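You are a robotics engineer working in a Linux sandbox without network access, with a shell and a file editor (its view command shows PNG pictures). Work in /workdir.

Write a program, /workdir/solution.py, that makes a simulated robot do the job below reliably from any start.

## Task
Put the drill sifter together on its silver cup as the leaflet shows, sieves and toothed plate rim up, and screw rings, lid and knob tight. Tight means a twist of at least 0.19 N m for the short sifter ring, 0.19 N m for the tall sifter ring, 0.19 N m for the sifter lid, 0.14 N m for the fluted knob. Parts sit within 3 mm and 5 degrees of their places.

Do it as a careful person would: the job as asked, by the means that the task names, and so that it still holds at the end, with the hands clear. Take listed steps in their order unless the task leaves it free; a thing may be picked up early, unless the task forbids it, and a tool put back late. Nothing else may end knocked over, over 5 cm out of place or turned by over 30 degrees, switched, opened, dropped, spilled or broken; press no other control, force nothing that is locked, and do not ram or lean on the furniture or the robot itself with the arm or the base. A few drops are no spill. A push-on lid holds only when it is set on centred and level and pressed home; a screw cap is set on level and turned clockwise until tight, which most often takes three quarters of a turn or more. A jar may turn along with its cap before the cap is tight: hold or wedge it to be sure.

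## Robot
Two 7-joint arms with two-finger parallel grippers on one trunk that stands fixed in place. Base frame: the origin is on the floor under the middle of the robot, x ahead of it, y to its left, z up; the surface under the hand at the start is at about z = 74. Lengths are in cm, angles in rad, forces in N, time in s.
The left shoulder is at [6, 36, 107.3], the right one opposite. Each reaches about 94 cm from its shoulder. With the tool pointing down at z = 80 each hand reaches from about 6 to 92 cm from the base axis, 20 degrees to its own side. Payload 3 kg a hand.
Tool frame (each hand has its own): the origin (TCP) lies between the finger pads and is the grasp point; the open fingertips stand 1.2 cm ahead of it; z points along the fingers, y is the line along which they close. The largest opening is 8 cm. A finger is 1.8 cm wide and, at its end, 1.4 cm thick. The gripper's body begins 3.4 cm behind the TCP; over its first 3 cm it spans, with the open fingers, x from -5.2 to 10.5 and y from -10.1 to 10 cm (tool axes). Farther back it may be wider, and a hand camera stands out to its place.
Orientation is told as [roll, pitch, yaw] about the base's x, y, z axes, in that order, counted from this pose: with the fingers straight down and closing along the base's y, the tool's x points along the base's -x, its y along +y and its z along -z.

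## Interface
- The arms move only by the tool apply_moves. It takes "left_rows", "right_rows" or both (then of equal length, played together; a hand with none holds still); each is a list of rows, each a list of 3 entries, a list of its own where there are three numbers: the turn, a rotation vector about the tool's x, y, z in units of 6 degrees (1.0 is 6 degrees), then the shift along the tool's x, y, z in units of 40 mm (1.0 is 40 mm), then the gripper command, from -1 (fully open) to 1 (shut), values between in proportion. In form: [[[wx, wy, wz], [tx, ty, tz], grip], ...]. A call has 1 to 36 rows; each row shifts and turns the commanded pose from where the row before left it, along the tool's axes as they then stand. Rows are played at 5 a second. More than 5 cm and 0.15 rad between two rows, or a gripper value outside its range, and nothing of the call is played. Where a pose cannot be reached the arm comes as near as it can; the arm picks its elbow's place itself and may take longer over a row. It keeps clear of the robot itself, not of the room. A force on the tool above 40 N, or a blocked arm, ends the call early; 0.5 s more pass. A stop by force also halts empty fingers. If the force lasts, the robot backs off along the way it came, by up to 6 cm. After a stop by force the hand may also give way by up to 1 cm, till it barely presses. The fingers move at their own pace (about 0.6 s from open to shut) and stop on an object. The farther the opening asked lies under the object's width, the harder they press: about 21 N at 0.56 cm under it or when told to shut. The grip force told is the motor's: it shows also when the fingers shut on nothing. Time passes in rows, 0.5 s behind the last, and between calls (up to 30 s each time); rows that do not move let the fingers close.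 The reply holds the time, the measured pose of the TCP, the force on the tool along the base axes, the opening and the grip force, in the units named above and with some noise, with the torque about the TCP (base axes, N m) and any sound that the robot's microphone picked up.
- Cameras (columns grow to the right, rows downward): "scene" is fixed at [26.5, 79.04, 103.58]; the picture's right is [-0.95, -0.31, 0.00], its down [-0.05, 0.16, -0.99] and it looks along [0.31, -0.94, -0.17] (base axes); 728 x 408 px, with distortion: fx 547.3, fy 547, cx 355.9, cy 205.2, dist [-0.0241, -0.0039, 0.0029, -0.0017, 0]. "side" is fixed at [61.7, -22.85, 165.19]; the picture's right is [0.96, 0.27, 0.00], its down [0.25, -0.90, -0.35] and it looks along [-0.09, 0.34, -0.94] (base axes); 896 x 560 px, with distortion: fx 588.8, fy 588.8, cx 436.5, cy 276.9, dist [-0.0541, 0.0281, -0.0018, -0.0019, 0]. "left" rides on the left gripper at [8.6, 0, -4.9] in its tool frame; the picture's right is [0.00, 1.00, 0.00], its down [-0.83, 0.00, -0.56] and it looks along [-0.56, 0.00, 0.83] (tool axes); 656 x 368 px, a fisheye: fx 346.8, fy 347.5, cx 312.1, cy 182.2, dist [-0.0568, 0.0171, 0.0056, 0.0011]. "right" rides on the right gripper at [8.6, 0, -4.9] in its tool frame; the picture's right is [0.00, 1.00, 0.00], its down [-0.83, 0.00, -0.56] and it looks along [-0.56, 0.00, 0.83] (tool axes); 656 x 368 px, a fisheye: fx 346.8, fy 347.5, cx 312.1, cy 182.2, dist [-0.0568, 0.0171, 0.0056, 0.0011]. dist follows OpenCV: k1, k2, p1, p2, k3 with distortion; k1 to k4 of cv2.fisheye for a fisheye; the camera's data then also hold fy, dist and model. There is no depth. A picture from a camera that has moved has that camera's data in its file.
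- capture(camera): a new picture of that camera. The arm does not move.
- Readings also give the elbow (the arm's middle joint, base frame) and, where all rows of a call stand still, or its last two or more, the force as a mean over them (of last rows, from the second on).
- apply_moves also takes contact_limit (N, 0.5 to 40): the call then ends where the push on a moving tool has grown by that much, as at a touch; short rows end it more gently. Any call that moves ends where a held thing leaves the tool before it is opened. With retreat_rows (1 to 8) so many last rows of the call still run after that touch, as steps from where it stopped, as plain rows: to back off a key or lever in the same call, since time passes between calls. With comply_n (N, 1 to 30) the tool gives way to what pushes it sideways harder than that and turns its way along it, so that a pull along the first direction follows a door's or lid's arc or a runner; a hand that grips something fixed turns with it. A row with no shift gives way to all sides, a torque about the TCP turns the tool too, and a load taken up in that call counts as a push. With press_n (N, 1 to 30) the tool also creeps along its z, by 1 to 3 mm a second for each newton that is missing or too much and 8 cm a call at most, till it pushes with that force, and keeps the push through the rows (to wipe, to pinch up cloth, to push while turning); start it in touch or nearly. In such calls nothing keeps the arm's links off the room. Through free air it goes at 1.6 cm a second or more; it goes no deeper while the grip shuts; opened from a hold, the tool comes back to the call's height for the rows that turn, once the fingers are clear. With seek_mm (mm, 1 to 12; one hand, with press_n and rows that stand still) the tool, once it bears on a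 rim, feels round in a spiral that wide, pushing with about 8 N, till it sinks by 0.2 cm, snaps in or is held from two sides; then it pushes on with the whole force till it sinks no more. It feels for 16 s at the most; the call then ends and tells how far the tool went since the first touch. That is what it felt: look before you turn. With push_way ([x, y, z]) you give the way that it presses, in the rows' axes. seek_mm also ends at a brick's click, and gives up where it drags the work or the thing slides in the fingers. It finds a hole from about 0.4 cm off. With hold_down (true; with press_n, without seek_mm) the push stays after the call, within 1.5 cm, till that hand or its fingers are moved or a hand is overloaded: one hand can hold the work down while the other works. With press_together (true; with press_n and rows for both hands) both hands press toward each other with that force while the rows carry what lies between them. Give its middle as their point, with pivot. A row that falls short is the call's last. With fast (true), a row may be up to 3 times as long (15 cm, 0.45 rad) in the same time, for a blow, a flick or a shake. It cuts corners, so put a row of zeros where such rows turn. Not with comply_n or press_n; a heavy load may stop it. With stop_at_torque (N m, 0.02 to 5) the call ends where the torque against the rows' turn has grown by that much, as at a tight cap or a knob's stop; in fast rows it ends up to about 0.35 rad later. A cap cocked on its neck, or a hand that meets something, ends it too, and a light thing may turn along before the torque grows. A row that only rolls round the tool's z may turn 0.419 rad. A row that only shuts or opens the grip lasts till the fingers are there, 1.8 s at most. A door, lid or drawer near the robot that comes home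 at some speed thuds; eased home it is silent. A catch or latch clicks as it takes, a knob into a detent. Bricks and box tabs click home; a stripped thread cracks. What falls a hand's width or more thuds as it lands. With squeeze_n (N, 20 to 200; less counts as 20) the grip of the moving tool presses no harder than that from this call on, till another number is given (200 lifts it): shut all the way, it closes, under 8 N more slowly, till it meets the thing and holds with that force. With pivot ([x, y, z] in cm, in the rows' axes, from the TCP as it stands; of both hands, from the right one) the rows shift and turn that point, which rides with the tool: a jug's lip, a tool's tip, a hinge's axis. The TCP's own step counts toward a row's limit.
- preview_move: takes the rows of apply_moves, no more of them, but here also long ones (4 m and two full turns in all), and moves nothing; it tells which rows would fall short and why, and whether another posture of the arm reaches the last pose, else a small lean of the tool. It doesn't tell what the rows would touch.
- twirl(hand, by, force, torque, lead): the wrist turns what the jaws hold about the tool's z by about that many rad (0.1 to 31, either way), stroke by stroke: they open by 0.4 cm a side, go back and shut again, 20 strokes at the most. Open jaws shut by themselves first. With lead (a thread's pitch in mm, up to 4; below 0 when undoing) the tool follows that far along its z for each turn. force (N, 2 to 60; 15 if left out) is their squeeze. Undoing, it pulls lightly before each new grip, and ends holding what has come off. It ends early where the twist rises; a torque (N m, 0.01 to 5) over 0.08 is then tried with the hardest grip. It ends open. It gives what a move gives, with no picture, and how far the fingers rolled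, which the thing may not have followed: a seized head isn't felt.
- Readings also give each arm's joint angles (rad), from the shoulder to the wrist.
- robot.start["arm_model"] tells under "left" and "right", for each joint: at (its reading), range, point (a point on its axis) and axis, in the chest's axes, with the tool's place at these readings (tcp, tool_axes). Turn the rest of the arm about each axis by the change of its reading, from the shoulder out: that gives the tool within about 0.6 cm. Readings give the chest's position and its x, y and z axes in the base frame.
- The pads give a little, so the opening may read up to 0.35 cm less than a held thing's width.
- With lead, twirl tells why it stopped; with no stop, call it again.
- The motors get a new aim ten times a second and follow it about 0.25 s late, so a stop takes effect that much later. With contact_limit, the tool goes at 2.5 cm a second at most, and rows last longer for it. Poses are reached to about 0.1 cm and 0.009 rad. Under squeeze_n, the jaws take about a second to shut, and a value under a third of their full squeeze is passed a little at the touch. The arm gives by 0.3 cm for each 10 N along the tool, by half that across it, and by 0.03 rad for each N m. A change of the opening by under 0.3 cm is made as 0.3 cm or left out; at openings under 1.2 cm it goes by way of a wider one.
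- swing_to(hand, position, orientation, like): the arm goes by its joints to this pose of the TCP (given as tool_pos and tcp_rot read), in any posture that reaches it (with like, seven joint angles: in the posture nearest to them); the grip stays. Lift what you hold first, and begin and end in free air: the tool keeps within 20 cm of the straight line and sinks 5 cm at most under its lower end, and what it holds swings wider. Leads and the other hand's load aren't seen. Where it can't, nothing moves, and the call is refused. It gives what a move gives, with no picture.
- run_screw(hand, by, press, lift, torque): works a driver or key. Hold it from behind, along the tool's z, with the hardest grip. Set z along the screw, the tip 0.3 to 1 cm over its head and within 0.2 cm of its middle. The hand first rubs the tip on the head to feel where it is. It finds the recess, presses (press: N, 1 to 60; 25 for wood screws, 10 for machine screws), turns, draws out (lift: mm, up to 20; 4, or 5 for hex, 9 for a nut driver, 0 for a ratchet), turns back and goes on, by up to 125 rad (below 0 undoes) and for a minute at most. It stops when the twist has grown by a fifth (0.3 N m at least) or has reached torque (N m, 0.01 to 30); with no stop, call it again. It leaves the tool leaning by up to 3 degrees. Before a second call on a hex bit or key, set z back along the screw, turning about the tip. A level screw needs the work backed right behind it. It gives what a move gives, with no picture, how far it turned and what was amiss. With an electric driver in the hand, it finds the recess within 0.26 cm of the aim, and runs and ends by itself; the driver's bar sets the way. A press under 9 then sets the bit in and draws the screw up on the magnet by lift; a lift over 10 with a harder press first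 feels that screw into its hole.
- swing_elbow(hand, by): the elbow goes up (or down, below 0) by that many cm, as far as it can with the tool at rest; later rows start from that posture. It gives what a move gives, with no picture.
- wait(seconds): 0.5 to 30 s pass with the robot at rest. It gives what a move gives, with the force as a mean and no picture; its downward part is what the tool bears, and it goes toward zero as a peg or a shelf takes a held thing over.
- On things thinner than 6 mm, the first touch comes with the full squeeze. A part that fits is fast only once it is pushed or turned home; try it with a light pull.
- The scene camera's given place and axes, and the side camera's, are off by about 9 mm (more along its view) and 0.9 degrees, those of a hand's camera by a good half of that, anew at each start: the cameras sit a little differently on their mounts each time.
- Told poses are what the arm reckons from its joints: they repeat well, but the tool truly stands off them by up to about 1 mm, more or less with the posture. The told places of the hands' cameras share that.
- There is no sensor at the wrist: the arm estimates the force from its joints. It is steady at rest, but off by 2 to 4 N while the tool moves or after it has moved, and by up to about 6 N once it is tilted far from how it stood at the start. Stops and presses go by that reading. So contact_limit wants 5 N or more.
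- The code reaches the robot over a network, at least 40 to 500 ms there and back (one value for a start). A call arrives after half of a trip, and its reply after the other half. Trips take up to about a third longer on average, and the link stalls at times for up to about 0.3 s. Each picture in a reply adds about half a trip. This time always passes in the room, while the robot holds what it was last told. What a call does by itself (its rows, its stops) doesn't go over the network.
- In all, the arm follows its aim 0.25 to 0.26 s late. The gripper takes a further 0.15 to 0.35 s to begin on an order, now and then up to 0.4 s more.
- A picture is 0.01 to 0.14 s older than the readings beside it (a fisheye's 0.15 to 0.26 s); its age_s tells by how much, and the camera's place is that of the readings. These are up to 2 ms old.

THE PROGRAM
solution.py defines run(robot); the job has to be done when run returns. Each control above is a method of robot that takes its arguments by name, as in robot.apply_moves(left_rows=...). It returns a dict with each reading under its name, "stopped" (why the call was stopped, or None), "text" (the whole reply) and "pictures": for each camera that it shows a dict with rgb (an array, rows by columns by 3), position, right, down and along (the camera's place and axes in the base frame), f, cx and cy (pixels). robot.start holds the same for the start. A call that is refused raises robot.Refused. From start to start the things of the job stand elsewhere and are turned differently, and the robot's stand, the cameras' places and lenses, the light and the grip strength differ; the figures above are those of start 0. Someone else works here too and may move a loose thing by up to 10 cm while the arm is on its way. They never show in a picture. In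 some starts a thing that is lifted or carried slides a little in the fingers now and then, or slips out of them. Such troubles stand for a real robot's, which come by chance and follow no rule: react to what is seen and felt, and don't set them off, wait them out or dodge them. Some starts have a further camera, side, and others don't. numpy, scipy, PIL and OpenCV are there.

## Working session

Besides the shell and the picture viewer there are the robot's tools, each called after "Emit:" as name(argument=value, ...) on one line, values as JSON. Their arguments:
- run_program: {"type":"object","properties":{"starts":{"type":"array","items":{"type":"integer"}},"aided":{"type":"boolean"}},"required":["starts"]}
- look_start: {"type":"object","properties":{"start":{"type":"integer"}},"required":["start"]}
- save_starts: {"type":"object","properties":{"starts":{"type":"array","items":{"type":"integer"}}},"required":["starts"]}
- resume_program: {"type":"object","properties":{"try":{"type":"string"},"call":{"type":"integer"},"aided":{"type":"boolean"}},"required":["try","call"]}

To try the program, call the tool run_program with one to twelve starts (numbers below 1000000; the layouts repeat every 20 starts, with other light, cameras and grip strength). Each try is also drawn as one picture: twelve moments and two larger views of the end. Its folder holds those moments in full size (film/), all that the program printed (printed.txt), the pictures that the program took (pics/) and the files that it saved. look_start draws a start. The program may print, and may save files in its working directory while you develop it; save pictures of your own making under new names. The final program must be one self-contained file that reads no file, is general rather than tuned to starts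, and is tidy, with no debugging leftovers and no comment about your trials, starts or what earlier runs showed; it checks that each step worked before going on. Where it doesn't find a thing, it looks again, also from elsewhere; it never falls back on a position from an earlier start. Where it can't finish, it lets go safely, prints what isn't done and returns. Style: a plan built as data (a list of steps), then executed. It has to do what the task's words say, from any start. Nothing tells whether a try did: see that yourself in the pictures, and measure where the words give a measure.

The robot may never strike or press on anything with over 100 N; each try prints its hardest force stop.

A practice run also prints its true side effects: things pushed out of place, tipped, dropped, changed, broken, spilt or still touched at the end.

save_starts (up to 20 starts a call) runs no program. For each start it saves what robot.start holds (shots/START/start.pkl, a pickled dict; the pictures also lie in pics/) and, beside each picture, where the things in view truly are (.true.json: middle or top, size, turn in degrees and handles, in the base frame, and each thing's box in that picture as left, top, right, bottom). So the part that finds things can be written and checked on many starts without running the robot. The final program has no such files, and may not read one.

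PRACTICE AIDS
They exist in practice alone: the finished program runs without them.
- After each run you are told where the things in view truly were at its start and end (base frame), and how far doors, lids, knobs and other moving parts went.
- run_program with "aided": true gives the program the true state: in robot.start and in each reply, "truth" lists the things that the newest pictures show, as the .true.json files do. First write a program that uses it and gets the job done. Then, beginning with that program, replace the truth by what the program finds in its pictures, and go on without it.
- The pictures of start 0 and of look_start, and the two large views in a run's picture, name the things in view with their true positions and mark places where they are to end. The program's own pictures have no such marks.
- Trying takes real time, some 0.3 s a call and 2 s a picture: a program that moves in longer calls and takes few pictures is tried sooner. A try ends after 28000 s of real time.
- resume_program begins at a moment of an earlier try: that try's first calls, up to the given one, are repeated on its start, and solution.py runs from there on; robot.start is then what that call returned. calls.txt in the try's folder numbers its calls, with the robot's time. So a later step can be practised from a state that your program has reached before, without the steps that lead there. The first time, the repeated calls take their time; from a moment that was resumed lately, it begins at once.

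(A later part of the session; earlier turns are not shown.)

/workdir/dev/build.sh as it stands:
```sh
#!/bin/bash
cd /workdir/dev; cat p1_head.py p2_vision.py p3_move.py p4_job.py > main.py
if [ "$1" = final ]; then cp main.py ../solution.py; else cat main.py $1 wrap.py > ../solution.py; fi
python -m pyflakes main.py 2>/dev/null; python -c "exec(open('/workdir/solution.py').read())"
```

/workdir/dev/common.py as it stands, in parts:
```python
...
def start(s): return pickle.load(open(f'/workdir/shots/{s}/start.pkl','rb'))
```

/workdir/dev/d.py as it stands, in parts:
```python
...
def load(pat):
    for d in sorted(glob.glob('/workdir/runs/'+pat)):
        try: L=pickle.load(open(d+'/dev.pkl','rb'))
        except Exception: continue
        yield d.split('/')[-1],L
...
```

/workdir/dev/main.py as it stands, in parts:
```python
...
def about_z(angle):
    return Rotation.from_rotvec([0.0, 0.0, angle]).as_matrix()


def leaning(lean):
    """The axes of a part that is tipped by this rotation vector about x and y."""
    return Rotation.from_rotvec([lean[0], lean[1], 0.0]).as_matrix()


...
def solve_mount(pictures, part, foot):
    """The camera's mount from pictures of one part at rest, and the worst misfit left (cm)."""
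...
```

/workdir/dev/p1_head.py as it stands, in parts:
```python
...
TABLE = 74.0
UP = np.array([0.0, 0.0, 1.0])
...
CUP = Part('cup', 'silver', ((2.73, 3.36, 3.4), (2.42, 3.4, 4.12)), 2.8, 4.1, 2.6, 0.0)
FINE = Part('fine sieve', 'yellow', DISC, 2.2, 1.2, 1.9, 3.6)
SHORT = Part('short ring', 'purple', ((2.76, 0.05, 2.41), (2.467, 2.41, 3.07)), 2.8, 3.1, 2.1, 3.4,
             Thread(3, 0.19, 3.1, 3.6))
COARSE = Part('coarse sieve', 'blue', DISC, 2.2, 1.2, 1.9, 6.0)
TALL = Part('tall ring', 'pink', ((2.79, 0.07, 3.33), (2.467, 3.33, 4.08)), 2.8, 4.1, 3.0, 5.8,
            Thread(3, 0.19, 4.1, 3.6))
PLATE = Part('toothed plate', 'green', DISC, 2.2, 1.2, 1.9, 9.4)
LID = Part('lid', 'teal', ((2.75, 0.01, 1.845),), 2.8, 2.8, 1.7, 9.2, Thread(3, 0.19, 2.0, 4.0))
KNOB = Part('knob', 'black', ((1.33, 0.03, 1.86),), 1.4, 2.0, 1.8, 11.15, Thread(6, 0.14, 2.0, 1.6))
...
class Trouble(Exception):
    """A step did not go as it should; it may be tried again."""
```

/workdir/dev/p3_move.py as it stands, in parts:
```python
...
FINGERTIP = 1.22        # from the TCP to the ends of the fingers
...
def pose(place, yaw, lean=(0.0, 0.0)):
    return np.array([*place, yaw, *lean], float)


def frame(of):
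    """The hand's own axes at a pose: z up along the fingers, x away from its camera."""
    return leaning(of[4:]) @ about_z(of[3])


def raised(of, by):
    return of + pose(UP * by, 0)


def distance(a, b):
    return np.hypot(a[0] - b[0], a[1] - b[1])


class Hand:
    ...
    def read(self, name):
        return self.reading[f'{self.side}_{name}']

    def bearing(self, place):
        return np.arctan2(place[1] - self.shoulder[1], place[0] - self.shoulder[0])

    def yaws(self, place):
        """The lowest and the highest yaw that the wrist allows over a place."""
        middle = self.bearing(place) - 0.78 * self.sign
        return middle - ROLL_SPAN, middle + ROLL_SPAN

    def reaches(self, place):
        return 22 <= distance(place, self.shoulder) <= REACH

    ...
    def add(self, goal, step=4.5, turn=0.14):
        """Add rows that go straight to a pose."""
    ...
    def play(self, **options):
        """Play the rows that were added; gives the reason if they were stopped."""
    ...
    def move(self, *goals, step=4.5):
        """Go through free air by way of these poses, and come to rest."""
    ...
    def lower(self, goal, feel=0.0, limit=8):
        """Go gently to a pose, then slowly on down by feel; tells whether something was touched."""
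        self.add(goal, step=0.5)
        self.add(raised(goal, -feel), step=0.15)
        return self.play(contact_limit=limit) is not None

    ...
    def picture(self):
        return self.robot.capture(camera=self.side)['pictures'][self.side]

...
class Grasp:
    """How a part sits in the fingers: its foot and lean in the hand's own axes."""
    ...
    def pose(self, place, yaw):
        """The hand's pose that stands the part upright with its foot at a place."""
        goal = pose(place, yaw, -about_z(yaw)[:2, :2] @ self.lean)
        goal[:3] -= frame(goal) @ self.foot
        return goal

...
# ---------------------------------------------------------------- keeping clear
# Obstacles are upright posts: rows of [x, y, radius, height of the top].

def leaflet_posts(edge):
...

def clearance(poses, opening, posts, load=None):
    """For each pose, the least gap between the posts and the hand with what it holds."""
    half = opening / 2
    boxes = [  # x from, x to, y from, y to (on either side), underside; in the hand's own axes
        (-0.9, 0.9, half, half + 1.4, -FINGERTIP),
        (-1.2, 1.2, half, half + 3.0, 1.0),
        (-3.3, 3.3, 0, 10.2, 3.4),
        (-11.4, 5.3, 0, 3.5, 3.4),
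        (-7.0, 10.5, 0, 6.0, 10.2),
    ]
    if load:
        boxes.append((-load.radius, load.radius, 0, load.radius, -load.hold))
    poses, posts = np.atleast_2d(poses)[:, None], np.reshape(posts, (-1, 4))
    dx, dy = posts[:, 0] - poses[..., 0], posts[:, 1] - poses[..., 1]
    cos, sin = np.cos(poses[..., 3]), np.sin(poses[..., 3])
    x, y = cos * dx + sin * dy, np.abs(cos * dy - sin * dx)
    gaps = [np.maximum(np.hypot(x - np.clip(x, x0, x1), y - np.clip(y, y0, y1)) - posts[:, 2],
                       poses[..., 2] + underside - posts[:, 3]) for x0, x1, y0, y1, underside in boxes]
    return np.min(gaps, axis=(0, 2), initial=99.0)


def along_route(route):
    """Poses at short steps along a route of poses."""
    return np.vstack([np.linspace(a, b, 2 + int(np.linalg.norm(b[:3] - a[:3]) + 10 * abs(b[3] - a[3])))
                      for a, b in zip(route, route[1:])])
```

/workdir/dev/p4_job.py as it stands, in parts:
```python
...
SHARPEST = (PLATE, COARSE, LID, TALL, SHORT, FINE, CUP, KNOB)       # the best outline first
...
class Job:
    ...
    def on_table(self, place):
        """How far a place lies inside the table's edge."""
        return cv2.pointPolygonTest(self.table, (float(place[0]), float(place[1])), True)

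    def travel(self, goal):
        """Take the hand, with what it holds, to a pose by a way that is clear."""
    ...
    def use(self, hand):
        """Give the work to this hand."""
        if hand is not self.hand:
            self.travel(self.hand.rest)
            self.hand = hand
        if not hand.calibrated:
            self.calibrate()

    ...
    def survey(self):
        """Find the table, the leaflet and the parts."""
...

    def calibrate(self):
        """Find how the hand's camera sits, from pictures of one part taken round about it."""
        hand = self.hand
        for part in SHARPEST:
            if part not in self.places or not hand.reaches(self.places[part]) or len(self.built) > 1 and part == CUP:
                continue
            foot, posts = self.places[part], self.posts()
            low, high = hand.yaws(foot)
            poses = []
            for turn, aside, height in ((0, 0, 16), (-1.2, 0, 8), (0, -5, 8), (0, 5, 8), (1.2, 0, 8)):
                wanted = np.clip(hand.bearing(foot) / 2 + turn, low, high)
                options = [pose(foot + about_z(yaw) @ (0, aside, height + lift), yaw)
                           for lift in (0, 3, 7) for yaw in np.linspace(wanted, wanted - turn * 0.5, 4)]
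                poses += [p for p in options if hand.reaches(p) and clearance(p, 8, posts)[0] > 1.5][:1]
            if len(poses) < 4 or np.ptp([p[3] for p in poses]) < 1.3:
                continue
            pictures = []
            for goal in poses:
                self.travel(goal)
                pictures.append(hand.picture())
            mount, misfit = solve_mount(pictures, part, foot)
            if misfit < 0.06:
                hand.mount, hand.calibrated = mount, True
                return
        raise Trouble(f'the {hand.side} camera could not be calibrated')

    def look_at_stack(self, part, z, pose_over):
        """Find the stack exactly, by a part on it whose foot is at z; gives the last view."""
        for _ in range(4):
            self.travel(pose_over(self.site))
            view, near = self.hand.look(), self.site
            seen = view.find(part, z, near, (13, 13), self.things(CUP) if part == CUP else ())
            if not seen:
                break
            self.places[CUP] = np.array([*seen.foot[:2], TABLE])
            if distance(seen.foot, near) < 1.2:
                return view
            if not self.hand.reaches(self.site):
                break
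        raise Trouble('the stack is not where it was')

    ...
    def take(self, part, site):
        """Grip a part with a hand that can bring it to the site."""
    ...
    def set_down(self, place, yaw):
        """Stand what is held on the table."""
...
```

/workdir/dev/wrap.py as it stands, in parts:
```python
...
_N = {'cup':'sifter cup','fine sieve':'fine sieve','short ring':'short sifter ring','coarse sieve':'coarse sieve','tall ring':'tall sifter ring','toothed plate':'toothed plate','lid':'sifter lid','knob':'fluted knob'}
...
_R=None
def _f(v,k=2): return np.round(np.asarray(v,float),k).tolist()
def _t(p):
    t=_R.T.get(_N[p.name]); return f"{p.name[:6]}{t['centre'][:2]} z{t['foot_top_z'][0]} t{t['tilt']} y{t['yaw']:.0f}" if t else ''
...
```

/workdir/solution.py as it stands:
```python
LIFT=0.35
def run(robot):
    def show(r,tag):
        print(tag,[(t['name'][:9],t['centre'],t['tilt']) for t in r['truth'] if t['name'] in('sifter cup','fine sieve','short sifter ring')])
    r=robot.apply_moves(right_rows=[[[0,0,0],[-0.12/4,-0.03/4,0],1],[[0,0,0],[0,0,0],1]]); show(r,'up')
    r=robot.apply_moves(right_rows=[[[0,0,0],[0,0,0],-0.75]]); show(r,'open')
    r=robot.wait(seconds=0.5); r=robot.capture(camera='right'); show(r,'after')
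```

View /workdir/view/a.png

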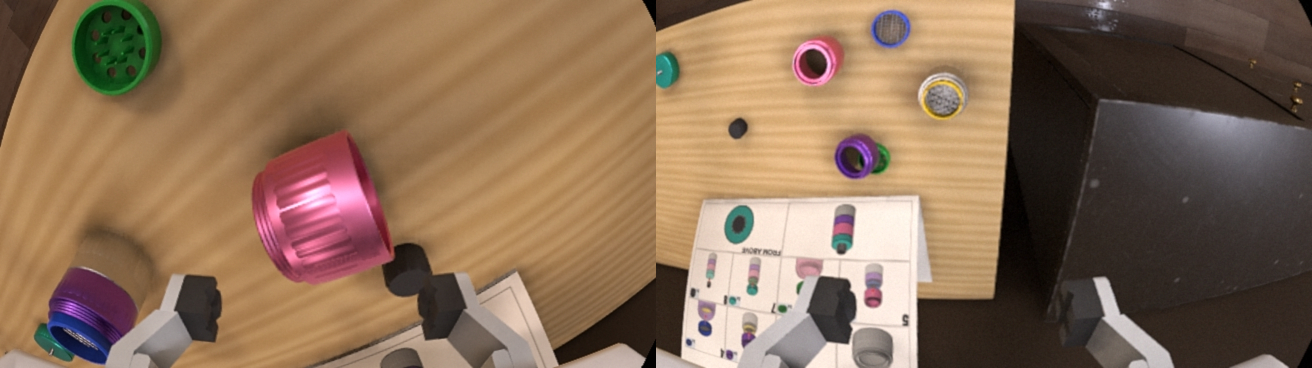

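```bash
cd /workdir/dev; mkdir -p old; cp p?_*.py wrap.py old/; python - <<'E'
import re
s=open('p3_move.py').read()
s=s.replace('''def frame(of):
    """The hand's own axes at a pose: z up along the fingers, x away from its camera."""
    return leaning(of[4:]) @ about_z(of[3])


def raised(of, by):
    return of + pose(UP * by, 0)
''','''def pitched(place, yaw, pitch):
    """A pose that leans about the line on which the fingers close; above 0 the camera rises."""
    return pose(place, yaw, pitch * about_z(yaw)[:2, 1])


def frame(of):
    """The hand's own axes at a pose, or at each: z up along the fingers, x away from its camera."""
    lean = Rotation.from_rotvec(of[..., [4, 5, 3]] * (1, 1, 0))
    return (lean * Rotation.from_rotvec(of[..., 3:4] * UP)).as_matrix()


def raised(of, by):
    return of + pose(UP * by, 0)


def drawn_back(of, by):
    return of + pose(frame(of)[:, 2] * by, 0)
''')
a=s.index('def clearance('); b=s.index('def along_route')
s=s[:a]+'''def clearance(poses, opening, posts, load=None):
    """For each pose, the least gap that the hand and what it holds leave to the posts.

    The table counts as well, for the hand's body.
    """
    half = opening / 2
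    boxes = BODY + [(-0.9, 0.9, half, half + 1.4, -FINGERTIP), (-1.2, 1.2, half, half + 3.0, 1.0)]
    if load:
        boxes.append((-load.radius, load.radius, 0, load.radius, -load.hold))
    poses, posts = np.atleast_2d(poses), np.reshape(posts, (-1, 4))
    axes = frame(poses)
    x, y, top = np.moveaxis((posts[:, [0, 1, 3]] - poses[:, None, :3]) @ axes, -1, 0)
    y, top = np.abs(y), top + np.outer(np.hypot(axes[:, 2, 0], axes[:, 2, 1]), posts[:, 2])
    gaps = [np.maximum(np.hypot(x - np.clip(x, x0, x1), y - np.clip(y, y0, y1)) - posts[:, 2], underside - top)
            for x0, x1, y0, y1, underside in boxes]
    corners = np.array([(x, y, underside) for x0, x1, _, y1, underside in BODY for x in (x0, x1) for y in (-y1, y1)])
    over_table = poses[:, 2] + (axes[:, 2] @ corners.T).min(1) - TABLE
    return np.minimum(np.min(gaps, axis=(0, 2), initial=99.0), over_table)


'''+s[b:]
s=s.replace('''# Obstacles are upright posts: rows of [x, y, radius, height of the top].
''','''# Obstacles are upright posts: rows of [x, y, radius, height of the top]. The hand is made of
# boxes in its own axes: x from, x to, y from, y to (on either side), underside.

BODY = [(-3.3, 3.3, 0, 10.2, 3.4), (-11.4, 5.3, 0, 3.5, 3.4), (-7.0, 10.5, 0, 6.0, 10.2)]

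''')
s=s.replace("np.linalg.norm(b[:3] - a[:3]) + 10 * abs(b[3] - a[3])","np.linalg.norm(b[:3] - a[:3]) + 10 * np.linalg.norm(b[3:] - a[3:])")
open('p3_move.py','w').write(s)

s=open('p4_job.py').read()
a=s.index('    def calibrate(self):'); b=s.index('    def look_at_stack')
s=s[:a]+'''    def pictures_round(self, foot):
        """Pictures of a place from several sides, or none if there is no room for that."""
        hand, posts, poses = self.hand, self.posts(), []
        low, high = hand.yaws(foot)
        for turn, aside, height in ((0, 0, 16), (-1.2, 0, 8), (0, -5, 8), (0, 5, 8), (1.2, 0, 8)):
            wanted = np.clip(hand.bearing(foot) / 2 + turn, low, high)
            options = [pose(foot + about_z(yaw) @ (0, aside, height + lift), yaw)
                       for lift in (0, 3, 7) for yaw in np.linspace(wanted, wanted - turn * 0.5, 4)]
            poses += [p for p in options if hand.reaches(p) and clearance(p, 8, posts)[0] > 1.5][:1]
        pictures = []
        for goal in poses if len(poses) >= 4 and np.ptp([p[3] for p in poses]) > 1.3 else []:
            self.travel(goal)
            pictures.append(hand.picture())
        return pictures

    def calibrate(self):
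        """Find how the hand's camera sits, from pictures of one part taken round about it."""
        hand = self.hand
        for part in SHARPEST:
            if part not in self.places or not hand.reaches(self.places[part]) or len(self.built) > 1 and part == CUP:
                continue
            pictures = self.pictures_round(self.places[part])
            mount, misfit = solve_mount(pictures, part, self.places[part]) if pictures else (None, np.inf)
            if misfit < 0.06:
                hand.mount, hand.calibrated = mount, True
                return
        raise Trouble(f'the {hand.side} camera could not be calibrated')

'''+s[b:]
open('p4_job.py','w').write(s)
E
cat > x4.py <<'E'
def hand_over(job):
    giver, part = job.hand, job.grasp.part
    taker = job.hands[giver is job.hands[0]]
    def facing(hand):
        return drawn_back(pose((48, 0, 102), np.pi / 2 * (hand.sign < 0), (-hand.sign * np.pi / 2, 0)), part.hold - part.height / 2)
    job.travel(pose((48, 10 * giver.sign, 102), giver.bearing((48, 0)) - 0.78 * giver.sign))
    giver.move(facing(giver))
    taker.opening = 8.0
    taker.move(drawn_back(facing(taker), 8))
    print('joints', giver.read('joint angles'), taker.read('joint angles'), taker.read('elbow'))
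    taker.add(facing(taker), step=0.5)
    print('approach', taker.play(contact_limit=8), _f(taker.aim - facing(taker)))
    taker.grip(0)
    print('took', taker.read('width'), taker.read('wrist_force'), taker.reading['stopped'])
    giver.grip(8.0)
    giver.move(drawn_back(giver.aim, 8), giver.rest)
    job.hand = taker
    job.grasp = Grasp(part, -UP * part.hold, np.zeros(2), np.zeros(5))
    taker.move(pose((48, 10 * taker.sign, 102), taker.bearing((48, 0)) - 0.78 * taker.sign))
    print('after', taker.read('width'), _t(part))

def free(job, part):
    sites = [np.array([x, y, TABLE], float) for x in range(40, 64, 2) for y in range(-16, 17, 2)]
    return max((s for s in sites if job.on_table(s) > 8), key=lambda s: min([distance(s, p) for p in job.posts(part)] + [12]) - 0.05 * abs(s[1]))

def shoot(job, part):
    c = _R.T[_N[part.name]]['centre']; job.places[part] = np.array([*c[:2], TABLE])
    job.shots = job.pictures_round(job.places[part]); print('shot', len(job.shots), _R.T[_N[part.name]])

def run(robot):
    job = Job(robot); job.survey()
    job.use(job.hands[0]); job.use(job.hands[1])
    k = int(sum(robot.start['left_tool_pos']) * 100) % 4
    for part in [(TALL, FINE, KNOB), (CUP, PLATE, LID), (SHORT, KNOB, PLATE), (LID, COARSE, CUP)][k]:
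        try:
            spot = free(job, part)
            job.take(part, spot)
            hand_over(job)
            job.set_down(spot, job.hand.bearing(spot))
            shoot(job, part)
            if part in (TALL, SHORT, CUP, KNOB):
                hand = job.hand; spot = job.places[part]; yaw = hand.bearing(spot) - hand.sign * np.pi / 2
                hand.opening = 8.0
                middle = spot + UP * part.height / 2
                grip = drawn_back(pitched(middle, yaw, -0.3), part.hold - part.height / 2)
                job.travel(drawn_back(grip, 6)); print('down', hand.lower(grip)); hand.grip(0)
                job.grasp = Grasp(part, -UP * part.hold, np.zeros(2), np.zeros(5))
                hand.move(raised(hand.aim, 6))
                goal = pitched(spot + UP * 9, yaw, 0.95 if part != KNOB else 0.8)
                hand.move(goal); print('joints', hand.read('joint angles'), hand.read('elbow'))
                print('touch', hand.lower(raised(goal, -4.5), feel=3), _f(hand.aim), _t(part))
                job.grasp = None; hand.grip(8.0); hand.move(drawn_back(hand.aim, 6))
                hand.move(pose(spot + UP * 14, yaw))
                shoot(job, part)
        except Trouble as t:
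            print('TROUBLE', t, _tb.format_exc()[-400:]); return
E
./build.sh x4.py
```

```text
(no output)
```

Emit:
run_program(starts=[0,2,9,11,12], aided=true)

```text
start 0: the program ran to its end; ended at 56 s after 30 calls; force stops 0; side effects: none; picture: runs/028_start0/film.png
truly, at the start (base frame, cm): sifter cup middle [65.1, 24.3, 76.0], turned -107.0 degrees; fine sieve middle [63.7, -18.4, 74.6], turned -90.0 degrees; coarse sieve middle [64.5, -6.3, 74.6], turned 76.0 degrees; toothed plate middle [63.6, 5.4, 74.6], turned -98.0 degrees; short sifter ring middle [52.1, 16.4, 75.5], turned -169.0 degrees; tall sifter ring middle [55.0, -3.3, 76.0], turned 52.0 degrees; sifter lid middle [53.0, -12.9, 75.4], turned -62.0 degrees; fluted knob middle [45.1, 22.2, 75.0], turned 129.0 degrees; leaflet middle [81.9, 1.8, 87.3], turned -90.0 degrees
truly, at the end (base frame, cm): sifter cup middle [65.1, 24.3, 76.0], turned -107.0 degrees; fine sieve middle [63.7, -18.4, 74.6], turned -90.0 degrees; coarse sieve middle [64.5, -6.3, 74.6], turned 76.0 degrees; toothed plate middle [63.6, 5.4, 74.6], turned -98.0 degrees; short sifter ring middle [52.1, 16.4, 75.5], turned -169.0 degrees; tall sifter ring middle [55.0, -3.3, 76.0], turned 52.0 degrees; sifter lid middle [53.0, -12.9, 75.4], turned -62.0 degrees; fluted knob middle [45.1, 22.2, 75.0], turned 129.0 degrees; leaflet middle [81.9, 1.8, 87.3], turned -90.0 degrees
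END ['cup']

start 2: the program ran to its end; ended at 160 s after 79 calls; force stops 0; side effects: none; picture: runs/028_start2/film.png
truly, at the start (base frame, cm): sifter cup middle [50.1, 8.7, 76.0], turned 88.0 degrees; fine sieve middle [51.1, 33.9, 74.6], turned -72.0 degrees; coarse sieve middle [67.4, 21.8, 74.6], turned 120.0 degrees; toothed plate middle [52.7, 17.6, 74.6], turned -137.0 degrees; short sifter ring middle [60.2, -7.4, 75.5], turned 26.0 degrees; tall sifter ring middle [58.2, 25.4, 76.0], turned 93.0 degrees; sifter lid middle [64.1, 3.8, 75.4], turned 167.0 degrees; fluted knob middle [59.0, 36.4, 75.0], turned -97.0 degrees; leaflet middle [82.1, 18.7, 87.3], turned -90.0 degrees; teal t-shirt middle [57.6, -46.0, 76.4], its own corners (two of the hem, then the upper outer ends) [[56.9, -43.0, 74.1], [55.7, -45.2, 74.1], [59.9, -50.9, 74.1], [49.6, -44.4, 74.7]], the middle of its top edge [63.7, -45.9, 75.0], 23% lying open
truly, at the end (base frame, cm): sifter cup middle [49.9, -0.7, 76.8], turned 140.0 degrees; fine sieve middle [51.1, 33.9, 74.6], turned -72.0 degrees; coarse sieve middle [67.4, 21.8, 74.6], turned 120.0 degrees; toothed plate middle [52.7, 17.6, 74.6], turned -137.0 degrees; short sifter ring middle [60.2, -7.4, 75.5], turned 26.0 degrees; tall sifter ring middle [58.2, 25.4, 76.0], turned 93.0 degrees; sifter lid middle [64.1, 3.8, 75.4], turned 167.0 degrees; fluted knob middle [59.0, 36.4, 75.0], turned -97.0 degrees; leaflet middle [82.1, 18.7, 87.3], turned -90.0 degrees; teal t-shirt middle [57.6, -46.0, 76.4], its own corners (two of the hem, then the upper outer ends) [[56.9, -43.0, 74.1], [55.7, -45.2, 74.1], [59.9, -50.9, 74.1], [49.6, -44.4, 74.7]], the middle of its top edge [63.7,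 -45.9, 75.0], 23% lying open
END ['cup']

start 9: the program ran to its end; ended at 55 s after 30 calls; force stops 0; side effects: none; picture: runs/028_start9/film.png
truly, at the start (base frame, cm): sifter cup middle [53.7, -3.9, 76.0], turned -167.0 degrees; fine sieve middle [64.6, -6.4, 74.6], turned 42.0 degrees; coarse sieve middle [68.1, 32.3, 74.6], turned 176.0 degrees; toothed plate middle [58.9, 9.3, 74.6], turned -135.0 degrees; short sifter ring middle [66.1, -20.2, 75.5], turned 51.0 degrees; tall sifter ring middle [68.6, 18.1, 76.0], turned -70.0 degrees; sifter lid middle [54.9, 19.9, 75.4], turned -139.0 degrees; fluted knob middle [60.8, 29.0, 75.0], turned 179.0 degrees; leaflet middle [86.1, 14.7, 87.3], turned -91.0 degrees; teal t-shirt middle [62.6, -51.0, 76.4], its own corners (two of the hem, then the upper outer ends) [[61.9, -48.0, 74.1], [60.7, -50.2, 74.1], [64.9, -55.9, 74.1], [54.6, -49.4, 74.7]], the middle of its top edge [68.7, -50.9, 75.0], 23% lying open
truly, at the end (base frame, cm): sifter cup middle [53.7, -3.9, 76.0], turned -167.0 degrees; fine sieve middle [64.6, -6.4, 74.6], turned 42.0 degrees; coarse sieve middle [68.1, 32.3, 74.6], turned 176.0 degrees; toothed plate middle [58.9, 9.3, 74.6], turned -135.0 degrees; short sifter ring middle [66.1, -20.2, 75.5], turned 51.0 degrees; tall sifter ring middle [68.6, 18.1, 76.0], turned -70.0 degrees; sifter lid middle [51.4, 15.4, 75.4], turned -136.0 degrees; fluted knob middle [60.8, 29.0, 75.0], turned 179.0 degrees; leaflet middle [86.1, 14.7, 87.3], turned -91.0 degrees
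END ['cup']

start 11: the program ran to its end; ended at 162 s after 75 calls; force stops 0; side effects: none; picture: runs/028_start11/film.png
truly, at the start (base frame, cm): sifter cup middle [64.3, -8.0, 76.0], turned 92.0 degrees; fine sieve middle [54.9, -22.6, 74.6], turned 164.0 degrees; coarse sieve middle [56.8, 22.0, 74.6], turned -45.0 degrees; toothed plate middle [66.3, 15.7, 74.6], turned 119.0 degrees; short sifter ring middle [62.0, 0.9, 75.5], turned 94.0 degrees; tall sifter ring middle [54.9, 10.9, 76.0], turned 31.0 degrees; sifter lid middle [52.6, -5.0, 75.4], turned -109.0 degrees; fluted knob middle [47.2, 9.3, 75.0], turned -85.0 degrees; leaflet middle [82.9, 7.8, 87.3], turned -89.0 degrees; teal t-shirt middle [57.6, -61.0, 76.4], its own corners (two of the hem, then the upper outer ends) [[56.9, -58.0, 74.1], [55.7, -60.2, 74.1], [59.9, -65.9, 74.1], [49.6, -59.4, 74.7]], the middle of its top edge [63.7, -60.9, 75.0], 23% lying open
truly, at the end (base frame, cm): sifter cup middle [62.4, -12.9, 76.8], turned 140.0 degrees; fine sieve middle [54.9, -22.6, 74.6], turned 164.0 degrees; coarse sieve middle [56.8, 22.0, 74.6], turned -45.0 degrees; toothed plate middle [66.3, 15.7, 74.6], turned 119.0 degrees; short sifter ring middle [62.0, 0.9, 75.5], turned 94.0 degrees; tall sifter ring middle [54.9, 10.9, 76.0], turned 31.0 degrees; sifter lid middle [52.6, -5.0, 75.4], turned -109.0 degrees; fluted knob middle [47.2, 9.3, 75.0], turned -85.0 degrees; leaflet middle [82.9, 7.8, 87.3], turned -89.0 degrees; teal t-shirt middle [57.6, -61.0, 76.4], its own corners (two of the hem, then the upper outer ends) [[56.9, -58.0, 74.1], [55.7, -60.2, 74.1], [59.9, -65.9, 74.1], [49.6, -59.4, 74.7]], the middle of its top edge [63.7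, -60.9, 75.0], 23% lying open
END ['cup']

start 12: the program ran to its end; ended at 45 s after 30 calls; force stops 0; side effects: none; picture: runs/028_start12/film.png
truly, at the start (base frame, cm): sifter cup middle [55.6, -5.3, 76.0], turned 125.0 degrees; fine sieve middle [63.5, -18.1, 74.6], turned -22.0 degrees; coarse sieve middle [71.3, 20.9, 74.6], turned -27.0 degrees; toothed plate middle [65.6, 2.5, 74.6], turned 129.0 degrees; short sifter ring middle [51.4, 6.7, 75.5], turned -75.0 degrees; tall sifter ring middle [51.9, 23.6, 76.0], turned -118.0 degrees; sifter lid middle [54.6, -25.4, 75.4], turned -91.0 degrees; fluted knob middle [64.3, 18.0, 75.0], turned -100.0 degrees; leaflet middle [85.7, 8.2, 87.3], turned -90.0 degrees; teal t-shirt middle [62.6, -56.0, 76.4], its own corners (two of the hem, then the upper outer ends) [[61.9, -53.0, 74.1], [60.7, -55.2, 74.1], [65.0, -60.9, 74.1], [54.6, -54.3, 74.7]], the middle of its top edge [68.7, -55.9, 75.0], 23% lying open
truly, at the end (base frame, cm): sifter cup middle [55.6, -5.3, 76.0], turned 125.0 degrees; fine sieve middle [63.5, -18.1, 74.6], turned -22.0 degrees; coarse sieve middle [71.3, 20.9, 74.6], turned -27.0 degrees; toothed plate middle [65.6, 2.5, 74.6], turned 129.0 degrees; short sifter ring middle [51.4, 6.7, 75.5], turned -75.0 degrees; tall sifter ring middle [51.9, 23.6, 76.0], turned -118.0 degrees; sifter lid middle [54.6, -25.4, 75.4], turned -91.0 degrees; fluted knob middle [64.3, 18.0, 75.0], turned -100.0 degrees; leaflet middle [85.7, 8.2, 87.3], turned -90.0 degrees
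END ['cup']
```

```bash
cd /workdir/dev; for d in ../runs/028_*; do echo == $d; grep -v "survey\| cal \|^  File\|^    \|^$" $d/dev.txt | cut -c1-260; done
```

```text
== ../runs/028_start0
Traceback (most recent call last):
ValueError: setting an array element with a sequence. The requested array has an inhomogeneous shape after 1 dimensions. The detected shape was (359,) + inhomogeneous part.
END ['cup']
== ../runs/028_start11
[35 t63] grip right cup True [64.13, -8.08, 74.0] cup[64.2, -8.2] z74.0 t0 y92 w 5.54 37.3 [0.3, -0.06, -0.08, 0.0, -0.02]
   ^ call 37 ['move', 'note']: sifter cup in hand [0.1, -0.01, -0.42, 0.0] -> [0.15, 0.01, -0.47, 6.0]
joints [0.201, 0.148, 0.173, 2.424, 1.873, 1.36, -2.608] [1.04, 0.131, -0.873, 2.51, 1.773, 1.559, -1.011] [16.2, 31.09, 137.9]
approach None [-0.07, 0.08, 0.05, -0.01, -0.0, 0.0]
took 5.54 [-2.0, 2.9, 3.7] None
   ^ call 42 ['move', 'note']: sifter cup in hand [0.07, -0.02, -0.45, 6.0] -> [13.0, 47.75, -6.03, 6.0]
   ^ call 43 ['move', 'note']: sifter cup in hand [13.0, 47.75, -6.03, 6.0] -> [0.15, -0.0, -0.66, 11.93]
after 5.54 cup[48.0, 9.8] z99.1 t179 y65
[48 t106] set down [62.0, -12.0, 74.0] cup[62.1, -12.2] z74.0 t179 y110
shot 5 {'name': 'sifter cup', 'centre': [62.1, -12.2, 76.1], 'size': [5.6, 5.6, 4.1], 'yaw': 110.0, 'tilt': 179, 'foot_top_z': [74.0, 78.2]}
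down False
   ^ call 63 ['move', 'note']: sifter cup in hand [0.01, -0.05, -0.57, 12.0] -> [0.03, -0.03, -0.53, 7.27]
joints [1.281, 1.197, -0.63, 1.131, -0.358, 1.18, -1.154] [19.69, 6.9, 112.7]
touch True [62.16, -12.24, 77.36, -2.29, 0.72, -0.62] cup[62.4, -11.9] z72.8 t108 y129
shot 4 {'name': 'sifter cup', 'centre': [62.4, -12.9, 76.8], 'size': [5.6, 5.6, 4.1], 'yaw': 140.0, 'tilt': 90, 'foot_top_z': [72.8, 80.8]}
Traceback (most recent call last):
ValueError: setting an array element with a sequence. The requested array has an inhomogeneous shape after 1 dimensions. The detected shape was (359,) + inhomogeneous part.
END ['cup']
== ../runs/028_start12
Traceback (most recent call last):
ValueError: setting an array element with a sequence. The requested array has an inhomogeneous shape after 1 dimensions. The detected shape was (359,) + inhomogeneous part.
END ['cup']
== ../runs/028_start2
   ~ call 25: sifter cup [50.1, 8.7, 76.0] -> [52.3, 0.5, 76.0] tilt 0
[37 t62] grip right cup True [52.18, 0.36, 74.0] cup[52.3, 0.5] z74.0 t0 y93 w 5.59 24.8 [-0.78, -0.07, 0.07, 0.0, 0.15]
   ^ call 39 ['move', 'note']: sifter cup in hand [0.18, 0.08, -0.47, 0.0] -> [0.21, 0.03, -0.57, 6.0]
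joints [0.166, 0.143, 0.216, 2.429, 1.881, 1.337, -2.611] [1.934, -0.55, -1.698, 2.505, 1.466, 1.005, -1.038] [19.81, 49.3, 133.69]
approach None [0.03, -0.08, -0.04, -0.0, 0.0, 0.0]
took 5.59 [1.9, 1.4, 7.0] None
   ^ call 44 ['move', 'note']: sifter cup in hand [0.0, 0.04, -0.59, 6.0] -> [13.12, 48.14, -6.11, 6.0]
   ^ call 45 ['move', 'note']: sifter cup in hand [13.12, 48.14, -6.11, 6.0] -> [-0.07, 0.06, -0.37, 12.0]
after 5.59 cup[48.0, 10.1] z99.5 t180 y117
[50 t103] set down [50.0, 0.0, 74.0] cup[50.0, -0.1] z74.0 t180 y163
shot 5 {'name': 'sifter cup', 'centre': [50.0, -0.1, 76.1], 'size': [5.6, 5.6, 4.1], 'yaw': 163.0, 'tilt': 180, 'foot_top_z': [74.0, 78.1]}
down False
   ^ call 64 ['move', 'note']: sifter cup in hand [-0.01, -0.05, -0.33, 12.0] -> [0.08, -0.03, -0.62, 12.0]
   ^ call 65 ['move', 'note']: sifter cup in hand [0.08, -0.03, -0.62, 12.0] -> [0.09, 0.03, -0.54, 7.2]
joints [1.791, 0.946, -0.932, 1.995, -0.251, 0.831, -1.066] [6.3, 6.7, 121.8]
touch True [49.93, -0.12, 77.45, -2.26, 0.73, -0.61] cup[50.2, 0.2] z73.0 t109 y148
shot 5 {'name': 'sifter cup', 'centre': [49.9, -0.7, 76.8], 'size': [5.6, 5.6, 4.1], 'yaw': 140.0, 'tilt': 90, 'foot_top_z': [73.3, 80.3]}
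Traceback (most recent call last):
ValueError: setting an array element with a sequence. The requested array has an inhomogeneous shape after 1 dimensions. The detected shape was (359,) + inhomogeneous part.
END ['cup']
== ../runs/028_start9
   ~ call 16: sifter lid [54.9, 19.9, 75.4] -> [51.4, 15.4, 75.4] tilt 0
Traceback (most recent call last):
ValueError: setting an array element with a sequence. The requested array has an inhomogeneous shape after 1 dimensions. The detected shape was (359,) + inhomogeneous part.
END ['cup']
```

```bash
cd /workdir/dev; python - <<'E'
s=open('x4.py').read()
s=s.replace("np.pi / 2 * (hand.sign < 0)","-np.pi / 4").replace("job.take(part, spot)","job.take(part, spot[:2] if part == CUP else job.site)")
s=s.replace("[(TALL, FINE, KNOB), (CUP, PLATE, LID), (SHORT, KNOB, PLATE), (LID, COARSE, CUP)][k]","[(TALL, FINE, KNOB, LID), (KNOB, PLATE, LID, SHORT), (SHORT, KNOB, PLATE, FINE), (LID, COARSE, KNOB, TALL)][k]")
s=s.replace("print('TROUBLE', t, _tb.format_exc()[-400:]); return","print('TROUBLE', t)\n            if 'no room' not in str(t): return")
open('x4.py','w').write(s)
E
./build.sh x4.py
```

```text
(no output)
```

Emit:
run_program(starts=[0,9,11,12,13], aided=true)

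```text
start 0: the program ran to its end; ended at 437 s after 184 calls; force stops 0; side effects: none; picture: runs/029_start0/film.png
truly, at the start (base frame, cm): sifter cup middle [65.1, 24.3, 76.0], turned -107.0 degrees; fine sieve middle [63.7, -18.4, 74.6], turned -90.0 degrees; coarse sieve middle [64.5, -6.3, 74.6], turned 76.0 degrees; toothed plate middle [63.6, 5.4, 74.6], turned -98.0 degrees; short sifter ring middle [52.1, 16.4, 75.5], turned -169.0 degrees; tall sifter ring middle [55.0, -3.3, 76.0], turned 52.0 degrees; sifter lid middle [53.0, -12.9, 75.4], turned -62.0 degrees; fluted knob middle [45.1, 22.2, 75.0], turned 129.0 degrees; leaflet middle [81.9, 1.8, 87.3], turned -90.0 degrees
truly, at the end (base frame, cm): sifter cup middle [65.1, 24.3, 76.0], turned -107.0 degrees; fine sieve middle [63.7, -18.4, 74.6], turned -90.0 degrees; coarse sieve middle [48.0, 5.9, 74.6], turned 47.0 degrees; toothed plate middle [63.6, 5.4, 74.6], turned -98.0 degrees; short sifter ring middle [52.1, 16.4, 75.5], turned -169.0 degrees; tall sifter ring middle [52.5, -3.2, 76.8], turned 34.0 degrees; sifter lid middle [48.0, -13.9, 75.4], turned 147.0 degrees; fluted knob middle [63.4, -6.7, 75.4], turned 21.0 degrees; leaflet middle [81.9, 1.8, 87.3], turned -90.0 degrees
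END ['cup']

start 9: the program ran to its end; ended at 422 s after 184 calls; force stops 0; side effects: none; picture: runs/029_start9/film.png
truly, at the start (base frame, cm): sifter cup middle [53.7, -3.9, 76.0], turned -167.0 degrees; fine sieve middle [64.6, -6.4, 74.6], turned 42.0 degrees; coarse sieve middle [68.1, 32.3, 74.6], turned 176.0 degrees; toothed plate middle [58.9, 9.3, 74.6], turned -135.0 degrees; short sifter ring middle [66.1, -20.2, 75.5], turned 51.0 degrees; tall sifter ring middle [68.6, 18.1, 76.0], turned -70.0 degrees; sifter lid middle [54.9, 19.9, 75.4], turned -139.0 degrees; fluted knob middle [60.8, 29.0, 75.0], turned 179.0 degrees; leaflet middle [86.1, 14.7, 87.3], turned -91.0 degrees; teal t-shirt middle [62.6, -51.0, 76.4], its own corners (two of the hem, then the upper outer ends) [[61.9, -48.0, 74.1], [60.7, -50.2, 74.1], [64.9, -55.9, 74.1], [54.6, -49.4, 74.7]], the middle of its top edge [68.7, -50.9, 75.0], 23% lying open
truly, at the end (base frame, cm): sifter cup middle [53.7, -3.9, 76.0], turned -167.0 degrees; fine sieve middle [64.6, -6.4, 74.6], turned 42.0 degrees; coarse sieve middle [62.1, 2.1, 74.6], turned -83.0 degrees; toothed plate middle [59.2, 9.7, 74.6], turned -139.0 degrees; short sifter ring middle [66.1, -20.2, 75.5], turned 51.0 degrees; tall sifter ring middle [52.0, 14.2, 76.8], turned 47.0 degrees; sifter lid middle [54.1, -16.0, 75.4], turned -148.0 degrees; fluted knob middle [53.2, 3.9, 75.4], turned -138.0 degrees; leaflet middle [86.1, 14.7, 87.3], turned -91.0 degrees
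END ['cup']

start 11: the program ran to its end; ended at 404 s after 180 calls; force stops 0; side effects: none; picture: runs/029_start11/film.png
truly, at the start (base frame, cm): sifter cup middle [64.3, -8.0, 76.0], turned 92.0 degrees; fine sieve middle [54.9, -22.6, 74.6], turned 164.0 degrees; coarse sieve middle [56.8, 22.0, 74.6], turned -45.0 degrees; toothed plate middle [66.3, 15.7, 74.6], turned 119.0 degrees; short sifter ring middle [62.0, 0.9, 75.5], turned 94.0 degrees; tall sifter ring middle [54.9, 10.9, 76.0], turned 31.0 degrees; sifter lid middle [52.6, -5.0, 75.4], turned -109.0 degrees; fluted knob middle [47.2, 9.3, 75.0], turned -85.0 degrees; leaflet middle [82.9, 7.8, 87.3], turned -89.0 degrees; teal t-shirt middle [57.6, -61.0, 76.4], its own corners (two of the hem, then the upper outer ends) [[56.9, -58.0, 74.1], [55.7, -60.2, 74.1], [59.9, -65.9, 74.1], [49.6, -59.4, 74.7]], the middle of its top edge [63.7, -60.9, 75.0], 23% lying open
truly, at the end (base frame, cm): sifter cup middle [64.3, -8.1, 76.0], turned 92.0 degrees; fine sieve middle [54.9, -22.6, 74.6], turned 164.0 degrees; coarse sieve middle [56.8, 22.0, 74.6], turned -45.0 degrees; toothed plate middle [50.0, -13.9, 74.6], turned -8.0 degrees; short sifter ring middle [61.4, -2.6, 75.5], turned -12.0 degrees; tall sifter ring middle [54.9, 11.0, 76.0], turned 32.0 degrees; sifter lid middle [54.1, -6.2, 75.4], turned 150.0 degrees; fluted knob middle [49.3, 3.3, 75.4], turned 143.0 degrees; leaflet middle [82.9, 7.8, 87.3], turned -89.0 degrees
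END ['cup']

start 12: the program ran to its end; ended at 369 s after 182 calls; force stops 0; side effects: none; picture: runs/029_start12/film.png
truly, at the start (base frame, cm): sifter cup middle [55.6, -5.3, 76.0], turned 125.0 degrees; fine sieve middle [63.5, -18.1, 74.6], turned -22.0 degrees; coarse sieve middle [71.3, 20.9, 74.6], turned -27.0 degrees; toothed plate middle [65.6, 2.5, 74.6], turned 129.0 degrees; short sifter ring middle [51.4, 6.7, 75.5], turned -75.0 degrees; tall sifter ring middle [51.9, 23.6, 76.0], turned -118.0 degrees; sifter lid middle [54.6, -25.4, 75.4], turned -91.0 degrees; fluted knob middle [64.3, 18.0, 75.0], turned -100.0 degrees; leaflet middle [85.7, 8.2, 87.3], turned -90.0 degrees; teal t-shirt middle [62.6, -56.0, 76.4], its own corners (two of the hem, then the upper outer ends) [[61.9, -53.0, 74.1], [60.7, -55.2, 74.1], [65.0, -60.9, 74.1], [54.6, -54.3, 74.7]], the middle of its top edge [68.7, -55.9, 75.0], 23% lying open
truly, at the end (base frame, cm): sifter cup middle [55.7, -5.4, 76.0], turned 125.0 degrees; fine sieve middle [63.5, -18.1, 74.6], turned -22.0 degrees; coarse sieve middle [56.2, 14.1, 74.6], turned 161.0 degrees; toothed plate middle [65.6, 2.5, 74.6], turned 129.0 degrees; short sifter ring middle [51.4, 6.7, 75.5], turned -75.0 degrees; tall sifter ring middle [61.9, -9.6, 76.8], turned -155.0 degrees; sifter lid middle [54.1, -15.8, 75.4], turned 167.0 degrees; fluted knob middle [56.3, 1.6, 75.4], turned -138.0 degrees; leaflet middle [85.7, 8.2, 87.3], turned -90.0 degrees
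END ['cup']

start 13: the program ran to its end; ended at 355 s after 180 calls; force stops 0; side effects: none; picture: runs/029_start13/film.png
truly, at the start (base frame, cm): sifter cup middle [51.2, -17.4, 76.0], turned -27.0 degrees; fine sieve middle [40.3, 4.9, 74.6], turned -178.0 degrees; coarse sieve middle [51.4, 20.1, 74.6], turned 91.0 degrees; toothed plate middle [40.4, 13.5, 74.6], turned 166.0 degrees; short sifter ring middle [61.9, 10.8, 75.5], turned -79.0 degrees; tall sifter ring middle [60.0, 20.6, 76.0], turned -167.0 degrees; sifter lid middle [50.8, 6.7, 75.4], turned 69.0 degrees; fluted knob middle [48.5, 13.5, 75.0], turned 3.0 degrees; leaflet middle [77.0, 0.4, 87.3], turned -91.0 degrees; teal t-shirt middle [52.6, -56.0, 76.4], its own corners (two of the hem, then the upper outer ends) [[51.9, -53.0, 74.1], [50.7, -55.2, 74.1], [54.9, -60.9, 74.1], [44.6, -54.4, 74.7]], the middle of its top edge [58.7, -55.9, 75.0], 23% lying open
truly, at the end (base frame, cm): sifter cup middle [51.2, -17.4, 76.0], turned -27.0 degrees; fine sieve middle [40.3, 4.9, 74.6], turned -178.0 degrees; coarse sieve middle [44.1, -8.1, 74.6], turned -20.0 degrees; toothed plate middle [40.4, 13.5, 74.6], turned 166.0 degrees; short sifter ring middle [61.9, 10.8, 75.5], turned -79.0 degrees; tall sifter ring middle [57.8, -7.7, 76.8], turned -152.0 degrees; sifter lid middle [52.2, -0.2, 75.4], turned 41.0 degrees; fluted knob middle [51.2, 10.7, 75.4], turned -19.0 degrees; leaflet middle [77.0, 0.4, 87.3], turned -91.0 degrees
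END ['cup']
```

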